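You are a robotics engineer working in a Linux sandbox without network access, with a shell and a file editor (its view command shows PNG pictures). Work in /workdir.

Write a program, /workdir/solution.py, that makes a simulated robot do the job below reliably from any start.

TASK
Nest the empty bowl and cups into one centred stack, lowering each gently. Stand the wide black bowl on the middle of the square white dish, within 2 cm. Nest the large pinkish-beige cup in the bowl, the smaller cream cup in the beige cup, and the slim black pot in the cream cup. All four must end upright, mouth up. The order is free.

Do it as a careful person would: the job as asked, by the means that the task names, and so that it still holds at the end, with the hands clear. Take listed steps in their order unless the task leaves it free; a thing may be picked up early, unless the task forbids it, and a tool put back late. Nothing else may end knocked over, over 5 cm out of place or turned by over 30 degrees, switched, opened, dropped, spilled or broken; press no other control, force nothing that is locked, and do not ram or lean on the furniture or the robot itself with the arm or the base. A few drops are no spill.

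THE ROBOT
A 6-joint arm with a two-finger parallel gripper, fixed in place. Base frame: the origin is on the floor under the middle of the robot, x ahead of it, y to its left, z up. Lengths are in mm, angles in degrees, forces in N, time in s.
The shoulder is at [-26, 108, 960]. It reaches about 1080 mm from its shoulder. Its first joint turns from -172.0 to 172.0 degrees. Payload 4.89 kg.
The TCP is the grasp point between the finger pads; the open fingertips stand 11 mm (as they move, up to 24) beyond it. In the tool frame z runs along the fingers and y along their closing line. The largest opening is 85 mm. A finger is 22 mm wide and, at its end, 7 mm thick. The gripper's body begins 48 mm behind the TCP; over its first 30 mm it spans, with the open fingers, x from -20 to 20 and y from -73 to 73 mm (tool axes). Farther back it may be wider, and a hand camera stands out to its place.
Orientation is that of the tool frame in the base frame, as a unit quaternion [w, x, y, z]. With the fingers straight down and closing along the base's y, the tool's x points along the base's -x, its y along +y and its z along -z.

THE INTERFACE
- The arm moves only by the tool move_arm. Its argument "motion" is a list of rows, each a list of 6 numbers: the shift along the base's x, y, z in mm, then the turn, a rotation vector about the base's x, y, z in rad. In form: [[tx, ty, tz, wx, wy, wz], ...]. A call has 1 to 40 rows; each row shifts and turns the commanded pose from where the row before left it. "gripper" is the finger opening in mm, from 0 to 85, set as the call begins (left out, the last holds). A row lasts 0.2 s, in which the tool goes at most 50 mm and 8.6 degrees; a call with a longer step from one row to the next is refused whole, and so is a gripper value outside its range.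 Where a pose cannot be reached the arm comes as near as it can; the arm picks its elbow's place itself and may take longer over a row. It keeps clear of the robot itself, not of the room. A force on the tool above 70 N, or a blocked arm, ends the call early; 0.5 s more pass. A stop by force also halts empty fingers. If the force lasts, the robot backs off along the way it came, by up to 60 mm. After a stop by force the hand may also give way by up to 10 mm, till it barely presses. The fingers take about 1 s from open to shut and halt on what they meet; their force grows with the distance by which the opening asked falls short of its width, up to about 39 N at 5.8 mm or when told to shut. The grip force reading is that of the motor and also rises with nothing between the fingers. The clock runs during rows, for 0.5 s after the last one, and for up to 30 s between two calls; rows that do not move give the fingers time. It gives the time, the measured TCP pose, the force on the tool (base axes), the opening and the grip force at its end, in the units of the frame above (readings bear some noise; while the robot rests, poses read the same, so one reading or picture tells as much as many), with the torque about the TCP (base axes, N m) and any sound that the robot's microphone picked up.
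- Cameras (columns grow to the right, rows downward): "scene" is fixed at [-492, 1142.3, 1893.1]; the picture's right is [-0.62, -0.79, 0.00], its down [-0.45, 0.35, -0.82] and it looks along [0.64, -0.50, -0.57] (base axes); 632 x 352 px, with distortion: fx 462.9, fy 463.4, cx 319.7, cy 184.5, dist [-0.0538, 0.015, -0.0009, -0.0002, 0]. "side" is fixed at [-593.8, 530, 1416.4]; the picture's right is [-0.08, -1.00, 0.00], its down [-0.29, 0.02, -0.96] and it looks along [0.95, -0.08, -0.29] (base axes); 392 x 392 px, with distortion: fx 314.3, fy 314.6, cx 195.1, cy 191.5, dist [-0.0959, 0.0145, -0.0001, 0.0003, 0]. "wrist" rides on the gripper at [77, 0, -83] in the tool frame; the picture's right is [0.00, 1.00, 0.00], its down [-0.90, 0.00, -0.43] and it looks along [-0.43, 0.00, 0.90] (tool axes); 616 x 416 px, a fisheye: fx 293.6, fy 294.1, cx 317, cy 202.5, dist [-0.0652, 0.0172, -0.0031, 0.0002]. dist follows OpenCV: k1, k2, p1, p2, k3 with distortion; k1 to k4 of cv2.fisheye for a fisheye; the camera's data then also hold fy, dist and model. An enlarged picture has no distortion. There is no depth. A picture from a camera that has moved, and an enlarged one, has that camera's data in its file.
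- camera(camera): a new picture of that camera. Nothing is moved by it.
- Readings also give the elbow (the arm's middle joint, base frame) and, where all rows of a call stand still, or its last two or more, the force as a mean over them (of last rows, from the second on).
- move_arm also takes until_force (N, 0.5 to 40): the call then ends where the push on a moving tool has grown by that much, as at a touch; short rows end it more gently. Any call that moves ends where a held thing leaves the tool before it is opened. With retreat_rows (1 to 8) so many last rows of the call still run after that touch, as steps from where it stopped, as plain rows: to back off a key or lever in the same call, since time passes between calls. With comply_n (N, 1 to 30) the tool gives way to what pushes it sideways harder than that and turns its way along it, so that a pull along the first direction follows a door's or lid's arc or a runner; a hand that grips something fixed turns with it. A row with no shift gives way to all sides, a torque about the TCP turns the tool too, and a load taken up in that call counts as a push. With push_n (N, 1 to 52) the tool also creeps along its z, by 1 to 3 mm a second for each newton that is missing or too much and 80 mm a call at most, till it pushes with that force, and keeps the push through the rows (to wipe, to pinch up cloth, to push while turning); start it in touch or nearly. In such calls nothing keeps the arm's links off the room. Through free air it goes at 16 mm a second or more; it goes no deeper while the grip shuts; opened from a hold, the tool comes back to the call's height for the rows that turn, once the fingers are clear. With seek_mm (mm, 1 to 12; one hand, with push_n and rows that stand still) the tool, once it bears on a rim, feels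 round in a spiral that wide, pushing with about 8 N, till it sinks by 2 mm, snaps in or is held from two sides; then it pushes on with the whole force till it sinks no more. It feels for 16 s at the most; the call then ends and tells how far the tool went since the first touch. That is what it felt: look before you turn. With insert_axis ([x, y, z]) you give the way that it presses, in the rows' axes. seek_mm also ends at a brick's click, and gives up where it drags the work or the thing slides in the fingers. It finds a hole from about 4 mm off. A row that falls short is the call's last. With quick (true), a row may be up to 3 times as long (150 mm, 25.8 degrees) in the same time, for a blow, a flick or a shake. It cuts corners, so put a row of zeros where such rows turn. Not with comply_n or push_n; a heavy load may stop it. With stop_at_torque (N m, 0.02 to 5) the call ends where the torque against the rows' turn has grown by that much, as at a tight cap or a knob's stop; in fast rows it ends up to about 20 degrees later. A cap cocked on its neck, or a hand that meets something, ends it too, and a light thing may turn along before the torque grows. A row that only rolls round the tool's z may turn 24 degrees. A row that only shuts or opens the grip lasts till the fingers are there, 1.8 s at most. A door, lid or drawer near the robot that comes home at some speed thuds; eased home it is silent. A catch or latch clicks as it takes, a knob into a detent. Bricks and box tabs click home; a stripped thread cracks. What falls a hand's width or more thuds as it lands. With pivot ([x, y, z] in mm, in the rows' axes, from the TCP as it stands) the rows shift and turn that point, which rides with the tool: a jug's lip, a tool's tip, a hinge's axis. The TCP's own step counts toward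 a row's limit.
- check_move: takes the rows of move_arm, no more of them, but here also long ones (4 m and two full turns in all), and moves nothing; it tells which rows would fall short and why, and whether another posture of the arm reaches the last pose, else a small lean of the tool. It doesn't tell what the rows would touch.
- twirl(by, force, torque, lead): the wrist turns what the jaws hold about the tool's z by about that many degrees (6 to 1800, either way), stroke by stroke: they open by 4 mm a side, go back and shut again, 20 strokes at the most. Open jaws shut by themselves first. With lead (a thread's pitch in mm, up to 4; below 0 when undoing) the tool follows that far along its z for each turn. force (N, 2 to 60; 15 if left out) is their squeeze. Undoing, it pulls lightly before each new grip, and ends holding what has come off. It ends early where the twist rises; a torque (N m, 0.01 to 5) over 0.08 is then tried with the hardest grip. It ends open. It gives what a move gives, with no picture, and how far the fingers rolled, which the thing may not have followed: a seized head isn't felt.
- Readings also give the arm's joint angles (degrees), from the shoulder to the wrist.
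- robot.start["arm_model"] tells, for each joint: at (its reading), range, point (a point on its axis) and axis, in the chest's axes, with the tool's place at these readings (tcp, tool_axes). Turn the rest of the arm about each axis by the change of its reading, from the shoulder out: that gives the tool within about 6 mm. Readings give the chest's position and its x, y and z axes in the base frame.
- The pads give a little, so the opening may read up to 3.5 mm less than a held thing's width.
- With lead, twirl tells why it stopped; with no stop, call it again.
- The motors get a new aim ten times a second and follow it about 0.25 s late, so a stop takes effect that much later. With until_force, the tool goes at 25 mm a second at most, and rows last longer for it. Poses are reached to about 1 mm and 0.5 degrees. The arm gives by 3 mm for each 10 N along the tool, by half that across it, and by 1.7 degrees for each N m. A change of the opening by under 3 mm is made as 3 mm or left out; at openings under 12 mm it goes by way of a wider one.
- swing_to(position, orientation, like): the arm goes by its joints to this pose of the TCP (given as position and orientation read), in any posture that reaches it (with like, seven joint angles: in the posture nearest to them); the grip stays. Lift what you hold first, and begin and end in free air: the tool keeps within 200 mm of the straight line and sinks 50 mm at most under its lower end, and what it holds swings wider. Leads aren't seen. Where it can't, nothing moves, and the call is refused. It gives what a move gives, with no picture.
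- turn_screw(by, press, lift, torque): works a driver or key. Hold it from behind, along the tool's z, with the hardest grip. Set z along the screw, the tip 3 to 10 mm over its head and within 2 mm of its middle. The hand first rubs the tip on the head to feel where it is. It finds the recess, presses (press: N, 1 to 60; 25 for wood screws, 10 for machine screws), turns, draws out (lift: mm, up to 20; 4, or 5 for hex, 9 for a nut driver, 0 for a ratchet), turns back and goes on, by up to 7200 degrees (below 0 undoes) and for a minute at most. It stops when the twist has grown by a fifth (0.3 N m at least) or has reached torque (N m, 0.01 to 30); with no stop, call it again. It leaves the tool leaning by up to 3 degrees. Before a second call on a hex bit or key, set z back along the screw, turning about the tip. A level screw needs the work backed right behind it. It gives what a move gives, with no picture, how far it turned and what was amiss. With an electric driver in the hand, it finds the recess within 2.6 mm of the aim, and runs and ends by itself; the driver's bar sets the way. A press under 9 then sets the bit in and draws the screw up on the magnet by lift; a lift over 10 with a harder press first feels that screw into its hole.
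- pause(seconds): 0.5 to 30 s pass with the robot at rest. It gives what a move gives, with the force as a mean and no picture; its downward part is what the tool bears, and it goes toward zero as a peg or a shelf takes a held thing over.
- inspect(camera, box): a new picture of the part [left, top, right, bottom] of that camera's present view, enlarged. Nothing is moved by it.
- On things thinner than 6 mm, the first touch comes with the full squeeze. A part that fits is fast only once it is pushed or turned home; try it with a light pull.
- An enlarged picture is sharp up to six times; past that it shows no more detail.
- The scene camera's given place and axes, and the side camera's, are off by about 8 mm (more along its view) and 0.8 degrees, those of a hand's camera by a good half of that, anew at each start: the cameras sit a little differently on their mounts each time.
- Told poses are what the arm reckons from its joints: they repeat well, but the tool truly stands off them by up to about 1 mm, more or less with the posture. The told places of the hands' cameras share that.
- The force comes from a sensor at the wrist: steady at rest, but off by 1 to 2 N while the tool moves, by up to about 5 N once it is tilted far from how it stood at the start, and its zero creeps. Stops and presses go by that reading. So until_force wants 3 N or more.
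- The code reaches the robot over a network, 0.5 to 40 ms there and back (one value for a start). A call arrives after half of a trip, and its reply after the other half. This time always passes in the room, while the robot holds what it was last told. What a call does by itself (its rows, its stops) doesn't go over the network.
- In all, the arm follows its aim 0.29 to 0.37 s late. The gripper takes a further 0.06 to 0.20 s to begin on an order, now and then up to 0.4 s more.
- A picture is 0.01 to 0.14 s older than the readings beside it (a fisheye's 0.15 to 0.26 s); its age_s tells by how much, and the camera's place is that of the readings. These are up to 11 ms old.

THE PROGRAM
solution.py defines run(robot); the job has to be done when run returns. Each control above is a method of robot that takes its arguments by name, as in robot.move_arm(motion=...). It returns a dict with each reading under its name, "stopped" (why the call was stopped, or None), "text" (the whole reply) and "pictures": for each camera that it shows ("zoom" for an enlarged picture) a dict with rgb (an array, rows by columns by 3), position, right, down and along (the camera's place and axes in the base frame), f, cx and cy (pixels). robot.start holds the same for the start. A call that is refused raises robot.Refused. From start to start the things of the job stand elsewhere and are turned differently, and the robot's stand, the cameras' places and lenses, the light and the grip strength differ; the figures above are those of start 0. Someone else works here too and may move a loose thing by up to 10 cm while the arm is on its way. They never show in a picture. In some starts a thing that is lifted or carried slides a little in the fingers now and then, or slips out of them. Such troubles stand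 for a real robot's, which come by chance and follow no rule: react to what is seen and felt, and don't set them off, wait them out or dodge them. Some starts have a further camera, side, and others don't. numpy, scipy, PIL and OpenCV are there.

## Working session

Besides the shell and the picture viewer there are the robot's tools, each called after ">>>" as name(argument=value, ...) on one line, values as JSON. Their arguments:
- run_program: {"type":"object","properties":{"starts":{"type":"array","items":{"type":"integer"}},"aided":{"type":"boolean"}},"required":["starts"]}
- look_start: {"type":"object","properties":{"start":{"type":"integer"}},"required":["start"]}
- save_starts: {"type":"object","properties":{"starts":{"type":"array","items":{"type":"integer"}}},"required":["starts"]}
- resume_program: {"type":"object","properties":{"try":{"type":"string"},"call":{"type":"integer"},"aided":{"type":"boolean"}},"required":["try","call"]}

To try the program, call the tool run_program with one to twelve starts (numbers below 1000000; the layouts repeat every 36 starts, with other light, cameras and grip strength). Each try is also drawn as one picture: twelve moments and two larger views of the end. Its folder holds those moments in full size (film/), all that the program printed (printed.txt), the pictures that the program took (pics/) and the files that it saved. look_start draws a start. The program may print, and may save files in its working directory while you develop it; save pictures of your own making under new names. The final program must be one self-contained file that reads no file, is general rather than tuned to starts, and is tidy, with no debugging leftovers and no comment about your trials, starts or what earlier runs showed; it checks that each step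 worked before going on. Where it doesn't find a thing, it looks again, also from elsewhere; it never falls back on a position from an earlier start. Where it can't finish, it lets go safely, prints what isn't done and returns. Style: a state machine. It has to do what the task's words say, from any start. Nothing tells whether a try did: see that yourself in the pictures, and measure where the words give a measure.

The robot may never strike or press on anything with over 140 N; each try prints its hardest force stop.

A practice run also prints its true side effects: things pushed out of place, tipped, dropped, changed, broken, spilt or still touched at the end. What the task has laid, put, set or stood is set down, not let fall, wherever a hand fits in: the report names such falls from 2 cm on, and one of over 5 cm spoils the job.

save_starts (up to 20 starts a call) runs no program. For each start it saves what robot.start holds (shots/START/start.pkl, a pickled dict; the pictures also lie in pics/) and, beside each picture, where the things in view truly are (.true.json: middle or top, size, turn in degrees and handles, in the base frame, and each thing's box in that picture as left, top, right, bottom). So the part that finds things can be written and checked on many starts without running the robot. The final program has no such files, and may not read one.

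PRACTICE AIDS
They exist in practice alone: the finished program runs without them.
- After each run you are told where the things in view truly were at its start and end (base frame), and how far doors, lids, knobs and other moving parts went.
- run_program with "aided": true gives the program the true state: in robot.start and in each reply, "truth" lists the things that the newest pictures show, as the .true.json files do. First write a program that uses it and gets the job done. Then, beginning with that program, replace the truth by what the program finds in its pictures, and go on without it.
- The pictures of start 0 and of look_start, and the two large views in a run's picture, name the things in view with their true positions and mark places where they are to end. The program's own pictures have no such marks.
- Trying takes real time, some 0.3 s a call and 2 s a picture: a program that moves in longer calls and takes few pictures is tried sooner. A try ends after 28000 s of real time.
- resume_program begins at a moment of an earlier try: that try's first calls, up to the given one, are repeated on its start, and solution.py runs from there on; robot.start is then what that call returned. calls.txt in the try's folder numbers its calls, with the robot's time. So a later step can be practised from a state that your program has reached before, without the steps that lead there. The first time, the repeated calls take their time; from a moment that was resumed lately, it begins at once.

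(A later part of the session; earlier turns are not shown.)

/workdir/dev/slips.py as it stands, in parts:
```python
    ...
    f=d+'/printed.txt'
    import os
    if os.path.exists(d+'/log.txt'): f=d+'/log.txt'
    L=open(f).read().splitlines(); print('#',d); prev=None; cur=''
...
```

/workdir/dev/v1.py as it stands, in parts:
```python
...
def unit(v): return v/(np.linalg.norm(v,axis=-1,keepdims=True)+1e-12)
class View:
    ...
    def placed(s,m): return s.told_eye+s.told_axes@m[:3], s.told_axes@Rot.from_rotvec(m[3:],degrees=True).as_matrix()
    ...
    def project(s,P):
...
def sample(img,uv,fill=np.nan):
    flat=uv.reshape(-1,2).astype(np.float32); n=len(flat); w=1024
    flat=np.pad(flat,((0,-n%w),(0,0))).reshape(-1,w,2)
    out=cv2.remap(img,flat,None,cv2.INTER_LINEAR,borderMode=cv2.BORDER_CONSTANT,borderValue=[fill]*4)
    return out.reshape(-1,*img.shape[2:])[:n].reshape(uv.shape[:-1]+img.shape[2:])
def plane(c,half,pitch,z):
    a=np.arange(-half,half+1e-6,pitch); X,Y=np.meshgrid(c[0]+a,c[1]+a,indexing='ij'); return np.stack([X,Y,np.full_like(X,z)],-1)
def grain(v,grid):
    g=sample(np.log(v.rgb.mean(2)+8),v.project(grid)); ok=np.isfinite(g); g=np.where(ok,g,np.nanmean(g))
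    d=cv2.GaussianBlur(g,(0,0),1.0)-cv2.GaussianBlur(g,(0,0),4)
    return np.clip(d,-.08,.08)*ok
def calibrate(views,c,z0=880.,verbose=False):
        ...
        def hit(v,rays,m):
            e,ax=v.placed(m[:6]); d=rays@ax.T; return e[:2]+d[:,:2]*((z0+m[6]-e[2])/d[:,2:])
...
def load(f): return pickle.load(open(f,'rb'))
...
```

View /workdir/m.png

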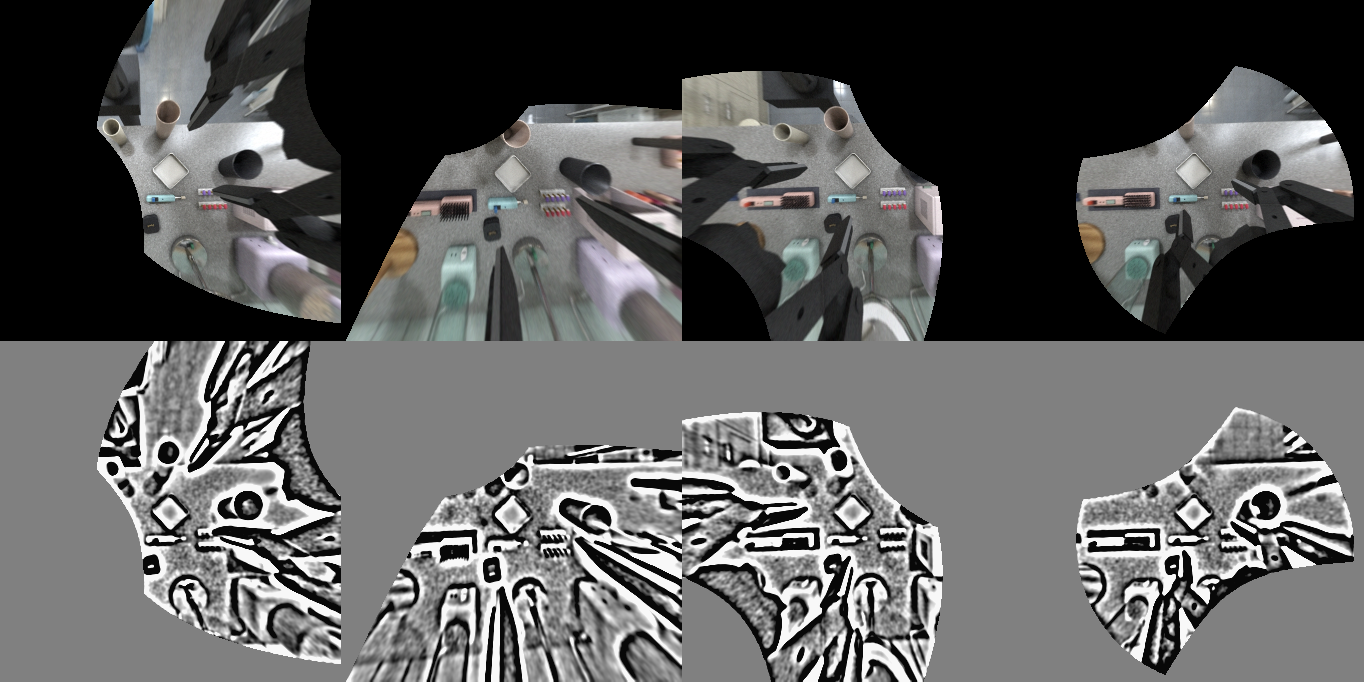

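```bash
cd /workdir; ls; ls dev; cat dev/base.py; cat dev/v1.py
```

```text
dev
dump.py
m.png
m1.png
m_18.png
m_scene.png
m_wrist.png
pics
runs
shots
solution.py
start0
base.py
e1.py
e2.py
e3.py
e4.py
mont.py
mounts.pkl
slips.py
v1.py
import numpy as np, cv2, pickle, time, os
from scipy.spatial.transform import Rotation as Rot
np.set_printoptions(precision=2, suppress=True, linewidth=200)
DOWN=np.diag([-1.,1,-1])
def pose_R(yaw=0,pitch=0,roll=0):
    return Rot.from_euler('z',yaw,degrees=True).as_matrix()@DOWN@Rot.from_euler('yx',[pitch,roll],degrees=True).as_matrix()
class Arm:
    def __init__(s,robot):
        s.r=robot; s.last=robot.start; s.n=0; s.truth={}; s.note(robot.start); s.log=[]
    def note(s,r):
        if 'position' in r: s.last=r
        tr=r.get('truth')
        if tr:
            if isinstance(tr,dict): tr=tr.get('things',tr)
            for t in tr:
                if 'centre' in t and 'size' in t: s.truth[t['name']]=t
        return r
    @property
    def p(s): return np.array(s.last['position'],float)
    @property
    def R(s):
        w,x,y,z=s.last['orientation']; return Rot.from_quat([x,y,z,w]).as_matrix()
    def go(s,p,R=None,step=35,turn=7,hold=1,**kw):
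        d=np.array(p,float)-s.p
        w=np.zeros(3) if R is None else Rot.from_matrix(R@s.R.T).as_rotvec()
        n=max(1,int(np.ceil(max(np.linalg.norm(d)/step,np.degrees(np.linalg.norm(w))/turn))))
        rows=[list(map(float,np.r_[d,w]/n))]*n+[[0.]*6]*hold
        while rows:
            r=s.note(s.r.move_arm(motion=rows[:40],**kw)); rows=rows[40:]
            if r['stopped']: break
        return r
    def grip(s,g,n=3):
        return s.note(s.r.move_arm(motion=[[0.]*6]*n,gripper=float(g)))
    def say(s,tag):
        r=s.last; print(tag,'t',r['time'],'p',r['position'],'F',r['contact_force'],'T',r['torque'],'open',r['opening'],'gf',r['gripper_force'],'stop',r['stopped'])
    def save(s,name,pic):
        pickle.dump(dict(pic=pic,p=s.p,R=s.R,opening=s.last['opening'],truth=dict(s.truth)),open(name+'.pkl','wb'))
        cv2.imwrite(name+'.png',pic['rgb'][...,::-1])
    def shot(s,name,cam='wrist'):
        r=s.note(s.r.camera(camera=cam)); s.save(name,r['pictures'][cam]); return r['pictures'][cam]
    def zoom(s,name,cam,P,half):
        pic=s.r.start['pictures'][cam] if cam!='wrist' else s.r.camera(camera='wrist')['pictures']['wrist']
        u,v=project(pic,np.array([P],float))[0]
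        h=half*pic['f']/np.linalg.norm(np.array(P)-pic['position'])
        H,W=pic['rgb'].shape[:2]
        r=s.note(s.r.inspect(camera=cam,box=[int(max(0,u-h)),int(max(0,v-h)),int(min(W,u+h)),int(min(H,v+h))]))
        s.save(name,r['pictures']['zoom']); return r['pictures']['zoom']
def project(pic,P):
    M=np.array([pic['right'],pic['down'],pic['along']],float)
    c=(P-pic['position'])@M.T
    f=pic['f']; fy=pic.get('fy',f); m=pic.get('model')
    if m=='fisheye':
        r=np.hypot(c[...,0],c[...,1])+1e-9; th=np.arctan2(r,c[...,2]); k=pic['dist']; t2=th*th
        td=th*(1+t2*(k[0]+t2*(k[1]+t2*(k[2]+t2*k[3]))))
        x=c[...,0]*td/r; y=c[...,1]*td/r
    else:
        x=c[...,0]/c[...,2]; y=c[...,1]/c[...,2]
        if m=='radial':
            k1,k2,p1,p2,k3=pic['dist']; r2=x*x+y*y; g=1+r2*(k1+r2*(k2+r2*k3))
            x,y=x*g+2*p1*x*y+p2*(r2+2*x*x),y*g+p1*(r2+2*y*y)+2*p2*x*y
    return np.stack([f*x+pic['cx'],fy*y+pic['cy']],-1)
import numpy as np, cv2, pickle, glob, time, sys
from scipy.optimize import least_squares
from scipy.spatial.transform import Rotation as Rot
np.set_printoptions(precision=2, suppress=True, linewidth=200)
NAMES={'bowl':'tint bowl','beige':'brush cup','cream':'dosing cup','pot':'brush pot','dish':'pill dish'}
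def unit(v): return v/(np.linalg.norm(v,axis=-1,keepdims=True)+1e-12)
class View:
    def __init__(s,pic,mount=np.zeros(6)):
        s.pic=pic; s.rgb=np.asarray(pic['rgb'],np.float32)
        s.told_axes=Rot.from_matrix(np.array([pic['right'],pic['down'],pic['along']],float).T).as_matrix()
        s.told_eye=np.array(pic['position'],float); s.set_mount(mount)
    def placed(s,m): return s.told_eye+s.told_axes@m[:3], s.told_axes@Rot.from_rotvec(m[3:],degrees=True).as_matrix()
    def set_mount(s,m): s.eye,s.axes=s.placed(m)
    def project(s,P):
        pic=s.pic; c=(P-s.eye)@s.axes; x,y,z=c[...,0],c[...,1],c[...,2]
        if pic.get('model')=='fisheye':
            r=np.hypot(x,y)+1e-9; th=np.arctan2(r,z); k=pic['dist']; t2=th*th
            g=th*(1+t2*(k[0]+t2*(k[1]+t2*(k[2]+t2*k[3]))))/r; x,y=x*g,y*g; ok=th<1.08
        else:
            ok=z>1; z=np.maximum(z,1); x,y=x/z,y/z; r2=x*x+y*y; ok=ok&(r2<2.5)
            if 'dist' in pic:
                k1,k2,p1,p2,k3=pic['dist']; g=1+r2*(k1+r2*(k2+r2*k3))
                x,y=x*g+2*p1*x*y+p2*(r2+2*x*x),y*g+p1*(r2+2*y*y)+2*p2*x*y
        uv=np.stack([pic['f']*x+pic['cx'],pic.get('fy',pic['f'])*y+pic['cy']],-1)+OFF
        return np.where(ok[...,None],uv,-1e3)
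OFF=-0.5
def sample(img,uv,fill=np.nan):
    flat=uv.reshape(-1,2).astype(np.float32); n=len(flat); w=1024
    flat=np.pad(flat,((0,-n%w),(0,0))).reshape(-1,w,2)
    out=cv2.remap(img,flat,None,cv2.INTER_LINEAR,borderMode=cv2.BORDER_CONSTANT,borderValue=[fill]*4)
    return out.reshape(-1,*img.shape[2:])[:n].reshape(uv.shape[:-1]+img.shape[2:])
def plane(c,half,pitch,z):
    a=np.arange(-half,half+1e-6,pitch); X,Y=np.meshgrid(c[0]+a,c[1]+a,indexing='ij'); return np.stack([X,Y,np.full_like(X,z)],-1)
def grain(v,grid):
    g=sample(np.log(v.rgb.mean(2)+8),v.project(grid)); ok=np.isfinite(g); g=np.where(ok,g,np.nanmean(g))
    d=cv2.GaussianBlur(g,(0,0),1.0)-cv2.GaussianBlur(g,(0,0),4)
    return np.clip(d,-.08,.08)*ok
def calibrate(views,c,z0=880.,verbose=False):
    m=np.zeros(7)
    for reach in (14,3):
        grid=plane(c,170,1,z0+m[6]); G=[grain(v,grid) for v in views]; pairs=[]
        for i in range(len(views)):
            for j in range(i):
                A=[];B=[]
                for a in range(40,len(grid)-40,30):
                    for b in range(40,len(grid)-40,30):
                        t=G[i][a-18:a+19,b-18:b+19]
                        if t.std()<.004: continue
                        s=cv2.matchTemplate(G[j][a-18-reach:a+19+reach,b-18-reach:b+19+reach],t,cv2.TM_CCOEFF_NORMED)
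                        k,l=np.unravel_index(s.argmax(),s.shape)
                        if s[k,l]<.6 or min(k,l)==0 or max(k,l)==2*reach: continue
                        pk=lambda w:(w[0]-w[2])/(2*(w[0]-2*w[1]+w[2])-1e-9)
                        A.append(grid[a,b]); B.append(grid[a,b]+[k-reach+pk(s[k-1:k+2,l]),l-reach+pk(s[k,l-1:l+2]),0])
                if A: pairs.append([(v,(np.array(P)-v.eye)@v.axes) for v,P in((views[i],A),(views[j],B))])
        def hit(v,rays,m):
            e,ax=v.placed(m[:6]); d=rays@ax.T; return e[:2]+d[:,:2]*((z0+m[6]-e[2])/d[:,2:])
        def res(m): return np.concatenate([(hit(*a,m)-hit(*b,m)).ravel() for a,b in pairs]+[m/np.array([10,10,10,1,1,1,20])])
        m=least_squares(res,m,loss='soft_l1',f_scale=.5).x
        m=least_squares(res,m,loss='cauchy',f_scale=.4).x
        r=res(m)
        for v in views: v.set_mount(m[:6])
        if verbose: print('  n',len(r)//2,'med',np.median(np.abs(r)).round(2),m)
    return m
def load(f): return pickle.load(open(f,'rb'))
if __name__=='__main__':
    out={}
    for d in sorted(glob.glob('/workdir/runs/00[67]_start*')):
        D=[load(f) for f in sorted(glob.glob(d+'/cal*.pkl'))]
        c=np.array(D[0]['truth']['pill dish']['centre']); V=[View(x['pic']) for x in D]
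        t=time.time(); print(d[-12:],end=''); m=calibrate(V,c); out[d]=m; print(m,round(time.time()-t,1))
    pickle.dump(out,open('/workdir/dev/mounts.pkl','wb'))
    g=plane(c,170,1,880); cv2.imwrite('/workdir/m.png',np.vstack([np.hstack([np.nan_to_num(sample(v.rgb,v.project(g)))[...,::-1] for v in V]),np.hstack([np.repeat((grain(v,g)*1500+128)[...,None],3,2) for v in V])]))
    calibrate([View(x['pic']) for x in D],c,verbose=True)
```

```bash
cd /workdir; cat dev/e4.py; cat dump.py; ls runs; ls runs/007_start7 | head -100
```

```text
NAMES={'bowl':'tint bowl','beige':'brush cup','cream':'dosing cup','pot':'brush pot','dish':'pill dish'}
H={'bowl':60,'beige':95,'cream':75,'pot':100,'dish':14}
RAD={'bowl':52,'beige':36,'cream':28,'pot':22,'dish':75}
def stretch(p,R):
    W=p-242*R[:,2]-[60,0,960]
    q=np.arctan2(W[1],W[0])-np.arcsin(134/np.hypot(W[0],W[1]))
    n=np.array([-np.sin(q),np.cos(q),0]); a5=np.cross(R[:,2],n); a5/=np.linalg.norm(a5)
    return np.linalg.norm(W-100*a5-134*n)
def azim(p): return np.degrees(np.arctan2(p[1],p[0]-60))
def tip(g): return np.interp(g,[0,20,44,60,72,85],[24,23.8,21.7,18.7,15.5,11])
def run(robot):
    import sys; sys.stdout=open('log.txt','w',buffering=1)
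    a=Arm(robot)
    def tr(k): return a.truth[NAMES[k]]
    def pos(k): return np.array(tr(k)['centre'])
    def look(name=None):
        if name: a.shot(name)
        else: a.note(robot.camera(camera='wrist'))
    def log(k,tag):
        t=tr(k); r=a.last
        print(f"   {tag:8s} t {r['time']:.1f} tcp {a.p} rel {pos(k)-a.p} tilt {t['tilt']} foot {t['foot_top_z'][0]} open {r['opening']} gf {r['gripper_force']} F {r['contact_force']}", (r['stopped'] or '')[:110], r.get('sound',''))
    # survey pictures
    azs=[azim(pos(k)) for k in NAMES]
    n=0
    for az in np.linspace(min(azs),max(azs)-10,5):
        p=np.array([60+540*np.cos(np.radians(az)),540*np.sin(np.radians(az)),1130])
        a.go(p,pose_R(az),hold=2); look(f'sv{n}'); n+=1
    d=pos('dish'); az=azim(d); u=np.array([np.cos(np.radians(az)),np.sin(np.radians(az)),0])
    for yaw,pitch,roll in [(80,0,0),(0,-25,0),(-80,0,0),(0,20,0)]:
        R=pose_R(az+yaw,pitch,roll); p=np.array([d[0],d[1],880.])-R[:,2]*210+R[:,0]*0
        a.go(p,R,hold=2); look(f'cal{n}'); n+=1
    def grasp(k,stage):
        c=pos(k); top=tr(k)['foot_top_z'][1]; az=azim(c); best=None
        others=[(pos(o)[:2],RAD[o]) for o in NAMES if o!=k and tr(o)['foot_top_z'][1]>900]
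        for pitch in ([0] if k!='bowl' and not stage else range(0,70,5)):
            for dy in (range(-90,91,15) if pitch==0 else range(-30,31,15)):
                for side in ([1,-1] if k=='bowl' else [0]):
                    R=pose_R(az+dy,-pitch,7*side); y=pose_R(az+dy)[:,1]
                    if k=='bowl': p=np.r_[c[:2],top-22]+y*side*47.5-R[:,2]*23
                    elif stage: p=np.r_[c[:2],top-28]-R[:,2]*8
                    else: p=np.r_[c[:2],top-{'beige':28,'cream':15,'pot':13}[k]+tip({'beige':70,'cream':12,'pot':42}[k])]
                    if max(stretch(p,R),stretch(p+[0,0,35],R))>808: continue
                    pts=[p+y*s*(30 if k in('bowl','cream') else 60) for s in(1,-1)]
                    cl=min([np.linalg.norm(q[:2]-o)-r for q in pts for o,r in others]+[40])
                    back=max(q[0] for q in pts)-c[0]
                    sc=cl-pitch*.5-abs(dy)*.1-back*.1
                    if best is None or sc>best[0]: best=(sc,p,R,az+dy,pitch,side)
        return best
    def transfer(k,dest,stage=False):
        for attempt in range(3):
            print('==',k,'->',dest,attempt,tr(k))
            if tr(k)['tilt']>20: print('LYING'); return False
            g0={'bowl':30,'beige':85,'cream':10,'pot':66}[k]
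            for _ in range(3):
                c=pos(k); _,p,R,yaw,pitch,side=grasp(k,stage)
                pre=p-R[:,2]*110; pre[2]=max(pre[2],1040)
                while stretch(pre,R)>808: pre[:2]-=5*(pre[:2]-[60,0])/np.linalg.norm(pre[:2]-[60,0])
                a.go(pre,R,gripper=g0,hold=2); look(f'pre_{k}{int(stage)}_{attempt}')
                a.go(p-R[:,2]*(65 if stage else 38),R,hold=2,step=20); look(f'hov_{k}{int(stage)}_{attempt}')
                if np.linalg.norm(pos(k)-c)<3: break
                print('moved',c,pos(k),a.last['time']); a.go(pre,R)
            print('   grasp',p,yaw,pitch,side,a.last['joint angles'])
            a.go(p,R,step=5,until_force=5); log(k,'at')
            a.grip({'bowl':0,'beige':0,'cream':26,'pot':0}[k]); log(k,'shut')
            a.go(p+[0,0,20],R,step=5,hold=2); look(f'lift_{k}{int(stage)}_{attempt}'); log(k,'lift')
            def goal(): return np.array(dest,float) if stage else np.r_[pos(dest)[:2],tr(dest)['foot_top_z'][0]+5]
            rel=np.r_[pos(k)[:2],tr(k)['foot_top_z'][0]]-a.p
            G=goal(); dyaw=azim(G)-azim(c); Q=Rot.from_euler('z',dyaw,degrees=True).as_matrix()
            R2=Q@R; rel2=Q@rel
            zc=995-rel[2]
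            up=np.r_[a.p[:2],zc]
            while stretch(up,R)>808: up[:2]-=5*(up[:2]-[60,0])/np.linalg.norm(up[:2]-[60,0])
            def lost(): return np.linalg.norm(pos(k)-a.p)>110 or (k!='cream' and a.last['opening']<1) or 'left the tool' in (a.last['stopped'] or '')
            p0=a.p
            for fr in (.2,.4,.6,.8,1):
                if not lost(): a.go(p0+fr*(up-p0),R,step=7,hold=0); log(k,'up')
            look()
            if not lost():
                end=np.r_[(G-rel2)[:2],zc]
                a.go(end-pose_R(yaw+dyaw)[:,0]*80,R2,step=20,hold=2); look(f'near_{k}{int(stage)}_{attempt}'); log(k,'near')
            if not lost():
                G=goal(); rel2=np.r_[pos(k)[:2],tr(k)['foot_top_z'][0]]-a.p
                a.go(np.r_[(G-rel2)[:2],zc],R2,step=15,hold=2); look(f'above_{k}{int(stage)}_{attempt}'); log(k,'above')
            if lost():
                a.note(robot.pause(seconds=2)); look(f'lost_{k}{int(stage)}_{attempt}'); a.note(robot.camera(camera='scene')); print('LOST',tr(k)); continue
            G=goal(); rel2=np.r_[pos(k)[:2],tr(k)['foot_top_z'][0]]-a.p
            a.go(G-rel2+[0,0,8],R2,step=5,until_force=4); log(k,'low')
            a.go(G-rel2-[0,0,8],R2,step=1.5,until_force=3); look(); log(k,'down')
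            a.grip({'bowl':25,'beige':85,'cream':10,'pot':60}[k]); log(k,'open')
            a.go(a.p-R2[:,2]*70,R2,step=10)
            G=goal(); R3=pose_R(azim(G)); a.go(np.r_[G[:2],1075]-R3[:,0]*60,R3,hold=2); look(f'done_{k}{int(stage)}_{attempt}')
            print('   done',tr(k),'off',pos(k)[:2]-G[:2]); return True
    if not transfer('bowl','dish'): return
    if grasp('pot',False) is None:
        c=pos('pot'); best=None
        D=(pos('pot')-pos('cream'))[:2]; D/=np.linalg.norm(D)
        for t in range(150,400,20):
            q=pos('dish')[:2]+np.array([0,1.])*t if abs(D[0])<.5 else pos('dish')[:2]+D*t
            if np.linalg.norm(q-[60,0])<800: best=q
            if t>=190 and best is not None: break
        if best is None: best=pos('dish')[:2]+[-100,130]
        if not transfer('pot',[best[0],best[1],880],True): return
    for k,dst in [('beige','bowl'),('cream','beige'),('pot','cream')]:
        if not transfer(k,dst): return
import pickle, json, glob, sys
import numpy as np
np.set_printoptions(precision=3, suppress=True, linewidth=200)
def truth(i):
    T={}
    for f in glob.glob(f'shots/{i}/pics/*.true.json'):
        for t in json.load(open(f))['things']:
            if 'centre' in t and ('size' in t or t['name'] not in T): T[t['name']]=t
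    return T
if __name__=='__main__':
  for i in range(40):
    s=pickle.load(open(f'shots/{i}/start.pkl','rb'))
    T=truth(i)
    print(i,s['position'],s['orientation'],len(s['pictures']), s['arm_model']['point'][0], s['joint angles'])
    print('    ',' '.join(f"{n}:{T[n]['centre']}" for n in sorted(T)))
    for n in T:
        if 'size' not in T[n]: print('      ',T[n])
003_start0
004_start0
005_start0
006_start0
006_start1
006_start2
006_start3
006_start4
006_start5
007_start12
007_start13
007_start14
007_start18
007_start19
007_start22
007_start24
007_start27
007_start32
007_start35
007_start7
007_start9
above_beige0_0.pkl
above_beige0_0.png
above_bowl0_0.pkl
above_bowl0_0.png
above_cream0_0.pkl
above_cream0_0.png
above_pot0_0.pkl
above_pot0_0.png
cal5.pkl
cal5.png
cal6.pkl
cal6.png
cal7.pkl
cal7.png
cal8.pkl
cal8.png
calls.txt
done_beige0_0.pkl
done_beige0_0.png
done_bowl0_0.pkl
done_bowl0_0.png
done_cream0_0.pkl
done_cream0_0.png
done_pot0_0.pkl
done_pot0_0.png
film
film.png
hov_beige0_0.pkl
hov_beige0_0.png
hov_bowl0_0.pkl
hov_bowl0_0.png
hov_cream0_0.pkl
hov_cream0_0.png
hov_pot0_0.pkl
hov_pot0_0.png
lift_beige0_0.pkl
lift_beige0_0.png
lift_bowl0_0.pkl
lift_bowl0_0.png
lift_cream0_0.pkl
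lift_cream0_0.png
lift_pot0_0.pkl
lift_pot0_0.png
log.txt
near_beige0_0.pkl
near_beige0_0.png
near_bowl0_0.pkl
near_bowl0_0.png
near_cream0_0.pkl
near_cream0_0.png
near_pot0_0.pkl
near_pot0_0.png
pics
pre_beige0_0.pkl
pre_beige0_0.png
pre_bowl0_0.pkl
pre_bowl0_0.png
pre_cream0_0.pkl
pre_cream0_0.png
pre_pot0_0.pkl
pre_pot0_0.png
printed.txt
solution.py
sv0.pkl
sv0.png
sv1.pkl
sv1.png
sv2.pkl
sv2.png
sv3.pkl
sv3.png
sv4.pkl
sv4.png
```

```bash
cd /workdir; cat > dev/t1.py <<'E'
import sys; sys.path.insert(0,'/workdir/dev')
from v1 import *
d='/workdir/runs/007_start7'
ims=[]
for f in sorted(glob.glob(d+'/cal*.pkl')):
    x=load(f); pic=x['pic']; print({k:v for k,v in pic.items() if k!='rgb'}, x['p'])
    v=View(pic); t=x['truth']['pill dish']; print(t)
    c=np.array(t['centre']); g=plane(c,55,5,894)
    im=pic['rgb'][...,::-1].copy()
    for u in v.project(g).reshape(-1,2): cv2.circle(im,(int(u[0]),int(u[1])),1,(0,0,255),-1)
    ims.append(im)
    print(v.axes.T, v.eye)
cv2.imwrite('/workdir/m.png',np.vstack([np.hstack(ims[:2]),np.hstack(ims[2:])]))
E
python3 dev/t1.py
```

```text
{'position': array([ 514.2,  260.6, 1173.1]), 'right': array([-0.88, -0.47,  0.  ]), 'down': array([-0.42,  0.8 ,  0.43]), 'along': array([-0.2 ,  0.38, -0.9 ]), 'f': 293.6, 'cx': 317.0, 'cy': 202.5, 'fy': 294.1, 'dist': array([-0.07,  0.02, -0.  ,  0.  ]), 'model': 'fisheye', 'age_s': 0.209} [ 477.2  329.4 1090. ]
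{'name': 'pill dish', 'centre': [478.0, 329.0, 887.0], 'size': [110.0, 110.0, 14.0], 'yaw': 158.0, 'tilt': 0, 'foot_top_z': [880.0, 894.0]}
[[-0.88 -0.47  0.  ]
 [-0.42  0.8   0.43]
 [-0.2   0.38 -0.9 ]] [ 514.2  260.6 1173.1]
{'position': array([ 327. ,  208.2, 1113.6]), 'right': array([-0.62,  0.78, -0.  ]), 'down': array([0.5 , 0.4 , 0.77]), 'along': array([ 0.6 ,  0.48, -0.64]), 'f': 293.6, 'cx': 317.0, 'cy': 202.5, 'fy': 294.1, 'dist': array([-0.07,  0.02, -0.  ,  0.  ]), 'model': 'fisheye', 'age_s': 0.207} [ 409.6  274.8 1070.6]
{'name': 'pill dish', 'centre': [478.0, 329.0, 887.0], 'size': [110.0, 110.0, 14.0], 'yaw': 158.0, 'tilt': 0, 'foot_top_z': [880.0, 894.0]}
[[-0.62  0.78 -0.  ]
 [ 0.5   0.4   0.77]
 [ 0.6   0.48 -0.64]] [ 327.   208.2 1113.6]
{'position': array([ 420.1,  381.1, 1172.5]), 'right': array([ 0.67,  0.74, -0.01]), 'down': array([ 0.67, -0.6 ,  0.43]), 'along': array([ 0.32, -0.29, -0.9 ]), 'f': 293.6, 'cx': 317.0, 'cy': 202.5, 'fy': 294.1, 'dist': array([-0.07,  0.02, -0.  ,  0.  ]), 'model': 'fisheye', 'age_s': 0.205} [ 478.   328.9 1089.1]
{'name': 'pill dish', 'centre': [478.0, 329.0, 887.0], 'size': [110.0, 110.0, 14.0], 'yaw': 158.0, 'tilt': 0, 'foot_top_z': [880.0, 894.0]}
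[[ 0.67  0.74 -0.01]
 [ 0.67 -0.6   0.43]
 [ 0.32 -0.29 -0.9 ]] [ 420.1  381.1 1172.5]
{'position': array([ 499.7,  345.6, 1182.5]), 'right': array([-0.62,  0.79,  0.  ]), 'down': array([0.78, 0.61, 0.09]), 'along': array([ 0.07,  0.06, -1.  ]), 'f': 293.6, 'cx': 317.0, 'cy': 202.5, 'fy': 294.1, 'dist': array([-0.07,  0.02, -0.  ,  0.  ]), 'model': 'fisheye', 'age_s': 0.236} [ 534.1  373.5 1077.1]
{'name': 'pill dish', 'centre': [478.0, 329.0, 887.0], 'size': [110.0, 110.0, 14.0], 'yaw': 158.0, 'tilt': 0, 'foot_top_z': [880.0, 894.0]}
[[-0.62  0.79  0.  ]
 [ 0.78  0.61  0.09]
 [ 0.07  0.06 -1.  ]] [ 499.7  345.6 1182.5]
```

View /workdir/m.png

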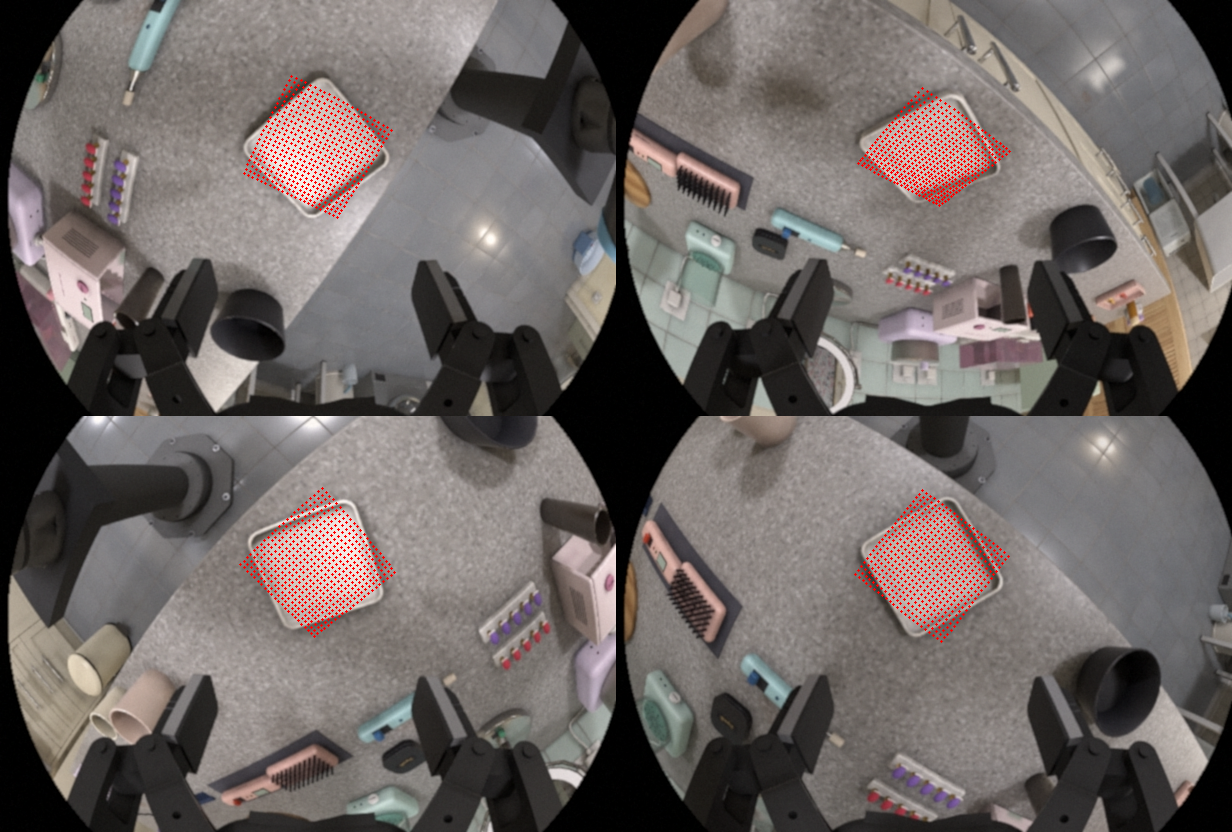

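```bash
cd /workdir; cat > dev/t1.py <<'E'
import sys; sys.path.insert(0,'/workdir/dev')
from v1 import *
d='/workdir/runs/007_start7'
D=[load(f) for f in sorted(glob.glob(d+'/cal*.pkl'))]
print(repr(D[0]['pic']['right'].tolist()),D[0]['pic']['position'].tolist(),D[0]['pic']['dist'].tolist(), D[0]['R'].tolist())
c=np.array(D[0]['truth']['pill dish']['centre']); V=[View(x['pic']) for x in D]
g=plane(c,170,1,880); cv2.imwrite('/workdir/m.png',np.vstack([np.hstack([np.nan_to_num(sample(v.rgb,v.project(g)))[...,::-1] for v in V]),np.hstack([np.repeat((grain(v,g)*1500+128)[...,None],3,2) for v in V])]))
calibrate(V,c,verbose=True)
E
python3 dev/t1.py
```

```text
[-0.883, -0.4692, 0.0007] [514.2, 260.6, 1173.1] [-0.0652, 0.0172, -0.0031, 0.0002] [[0.46937754770300333, -0.8829969740165554, 0.0010303348588291195], [-0.8829969740165554, -0.46937554705279205, 0.0017145572311001074], [-0.0010303348588291195, -0.0017145572311001074, -0.9999979993497887]]
  n 325 med 0.24 [  0.71 -55.98 296.78 -32.09 -16.93  -0.01   0.8 ]
  n 5 med 0.04 [ 39.07  -0.52 205.01  -0.04   1.99  -0.02 137.4 ][ WARN:0@0.311] global loadsave.cpp:1063 imwrite_ Unsupported depth image for selected encoder is fallbacked to CV_8U.
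```

View /workdir/m.png

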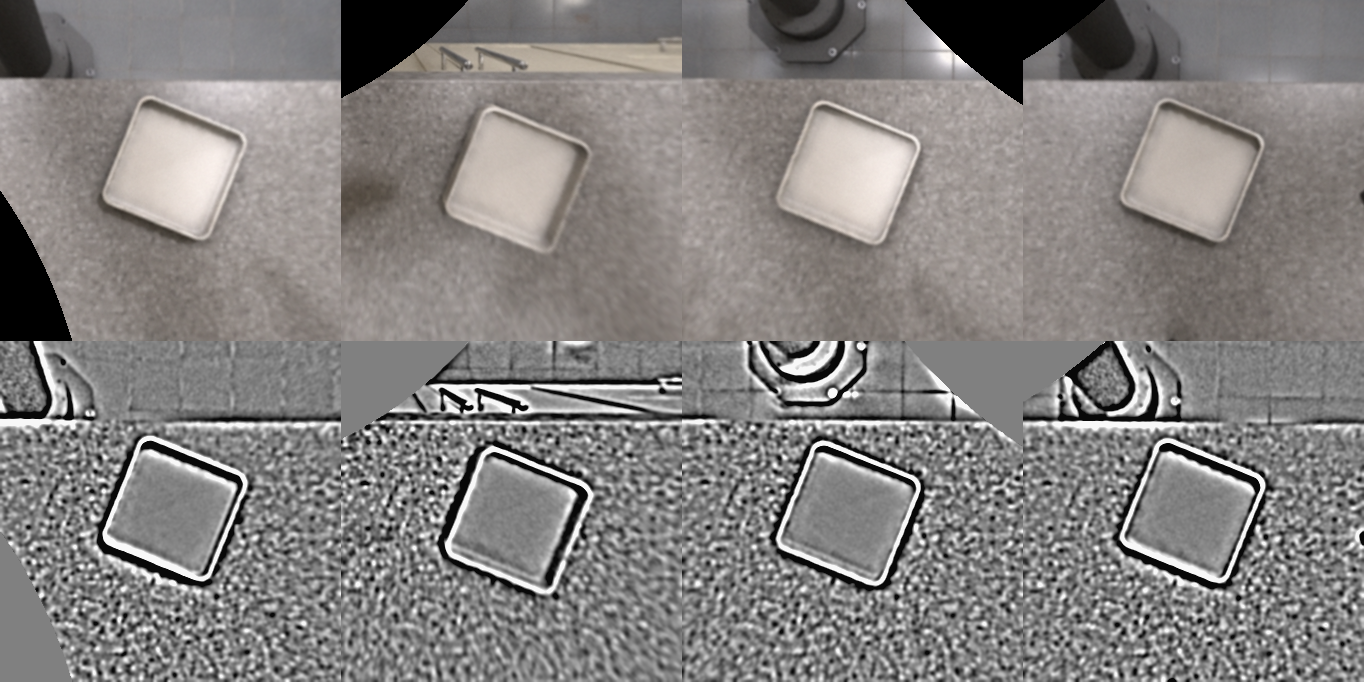

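```bash
cd /workdir; python3 - <<'E'
s=open('dev/v1.py').read()
old=s[s.index("        def hit(v,rays,m):"):s.index("        m=least_squares(res,m,loss='soft_l1'")]
new='''        def miss(a,b,m):
            e,ax=a[0].placed(m[:6]); d=a[1]@ax.T; P=e+d*((z0+m[6]-e[2])/d[:,2:])
            e,ax=b[0].placed(m[:6]); return 300*(unit((P-e)@ax)-unit(b[1]))
        def res(m): return np.concatenate([miss(a,b,m).ravel() for a,b in pairs]+[m/np.array([10,10,10,1,1,1,ZP])])
'''
s=s.replace(old,new).replace("OFF=-0.5","import os\nOFF=float(os.environ.get('OFF',-.5)); ZP=float(os.environ.get('ZP',20))")
s=s.replace("return m\ndef load","calibrate.info=(len(r)//3,np.median(np.abs(r)).round(2)); return m\ndef load").replace("print(m,round(time.time()-t,1))","print(m,calibrate.info,round(time.time()-t,1))")
s=s[:s.index("    g=plane(c,170,1,880); cv2")]
open('dev/v1.py','w').write(s)
E
python3 dev/v1.py; ZP=0.01 python3 dev/v1.py
```

```text
s/006_start0[-3.61 -2.27 -1.71 -0.62  0.28  0.16 -0.19] (319, np.float64(0.11)) 0.5
s/006_start1[-7.01 -0.25 -0.68 -0.16  0.33 -0.08 -0.32] (287, np.float64(0.14)) 0.5
s/006_start2[ 3.15 -8.16 53.02 -0.13 -0.29  0.45 -0.73] (219, np.float64(0.08)) 0.5
s/006_start3[ 2.2  -4.19  0.07 -0.29  0.13  0.21 -0.09] (329, np.float64(0.07)) 0.4
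s/006_start4[-1.99 -2.14 -1.06 -0.4  -0.21 -0.01  0.35] (181, np.float64(0.1)) 0.4
s/006_start5[ 8.56 -3.52  2.7  -0.06 -0.2   0.43 -0.03] (309, np.float64(0.11)) 0.4
/007_start12[ 1.43  3.31 -2.26  0.16  0.29  0.12  0.19] (229, np.float64(0.07)) 0.4
/007_start13[ 3.68 -4.15 28.48  0.34 -0.11  0.1   0.83] (264, np.float64(0.19)) 0.5
/007_start14[-2.71 -1.46 -0.72  0.11  0.61 -0.21 -0.18] (261, np.float64(0.13)) 0.4
/007_start18[-0.03 -7.06 40.52  0.26 -0.37  0.57  1.63] (222, np.float64(0.11)) 0.4
/007_start19[ 0.61 -0.04  0.54 -0.06  0.02 -0.56 -0.15] (191, np.float64(0.05)) 0.4
/007_start22[ -0.39   9.83 -67.64   0.23   0.03   0.36  -0.67] (253, np.float64(0.06)) 0.5
/007_start24[ -0.12  15.66 -76.01  -0.17   0.18  -0.43   0.11] (306, np.float64(0.17)) 0.5
/007_start27[ 0.68  2.14 -5.15  0.21  0.03 -0.46  0.32] (283, np.float64(0.1)) 0.4
/007_start32[ 3.26  0.54 24.98  0.27 -0.41 -0.4  -0.15] (198, np.float64(0.09)) 0.4
/007_start35[-1.58  3.08  0.03 -0.15  0.34 -0.54  0.24] (192, np.float64(0.15)) 0.5
s/007_start7[ 1.04 -2.62  4.25 -0.12  0.01 -0.38 -0.59] (237, np.float64(0.12)) 0.4
s/007_start9[ 2.44 -4.26 17.39 -0.1   0.13  0.01 -0.77] (268, np.float64(0.1)) 0.5
s/006_start0[-3.44 -3.    3.19 -0.6   0.26  0.17 -0.  ] (319, np.float64(0.12)) 0.5
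s/006_start1[-6.88 -1.07  6.14 -0.09  0.36 -0.15 -0.  ] (285, np.float64(0.12)) 0.5
s/006_start2[ 3.58 -1.38 18.86 -0.17 -0.27  0.29 -0.  ] (214, np.float64(0.11)) 0.5
s/006_start3[ 2.21 -4.13  0.46 -0.27  0.13  0.22 -0.  ] (327, np.float64(0.08)) 0.4
s/006_start4[-1.73 -1.44 -6.7  -0.43 -0.29  0.13  0.  ] (181, np.float64(0.1)) 0.5
s/006_start5[ 8.5  -3.61  3.18 -0.06 -0.19  0.43 -0.  ] (310, np.float64(0.11)) 0.5
/007_start12[ 1.5   3.13 -1.63  0.16  0.27  0.16  0.  ] (228, np.float64(0.08)) 0.5
/007_start13[  2.83 -12.79  70.39   0.26  -0.03  -0.12   0.  ] (223, np.float64(0.25)) 0.4
/007_start14[-2.7  -1.62  1.51  0.15  0.62 -0.24 -0.  ] (259, np.float64(0.13)) 0.4
/007_start18[-0.57  1.85 -9.24  0.28 -0.23  0.35  0.  ] (222, np.float64(0.19)) 0.5
/007_start19[ 0.56  0.03  0.35 -0.06  0.03 -0.6  -0.  ] (191, np.float64(0.06)) 0.4
/007_start22[ -0.99   4.12 -32.87   0.3    0.2    0.09  -0.  ] (301, np.float64(0.1)) 0.5
/007_start24[ -0.16  17.47 -86.12  -0.18   0.19  -0.44   0.  ] (290, np.float64(0.16)) 0.5
/007_start27[  0.62   4.36 -18.85   0.16   0.04  -0.45   0.  ] (291, np.float64(0.1)) 0.4
/007_start32[ 3.22  0.67 24.42  0.27 -0.4  -0.43 -0.  ] (201, np.float64(0.09)) 0.4
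/007_start35[-1.3   2.52  2.44 -0.15  0.26 -0.37  0.  ] (206, np.float64(0.17)) 0.5
s/007_start7[  0.97 -11.79  56.58  -0.06   0.01  -0.43  -0.  ] (240, np.float64(0.14)) 0.4
s/007_start9[ 2.75 -8.19 43.55  0.02  0.01  0.1  -0.  ] (247, np.float64(0.18)) 0.5
```

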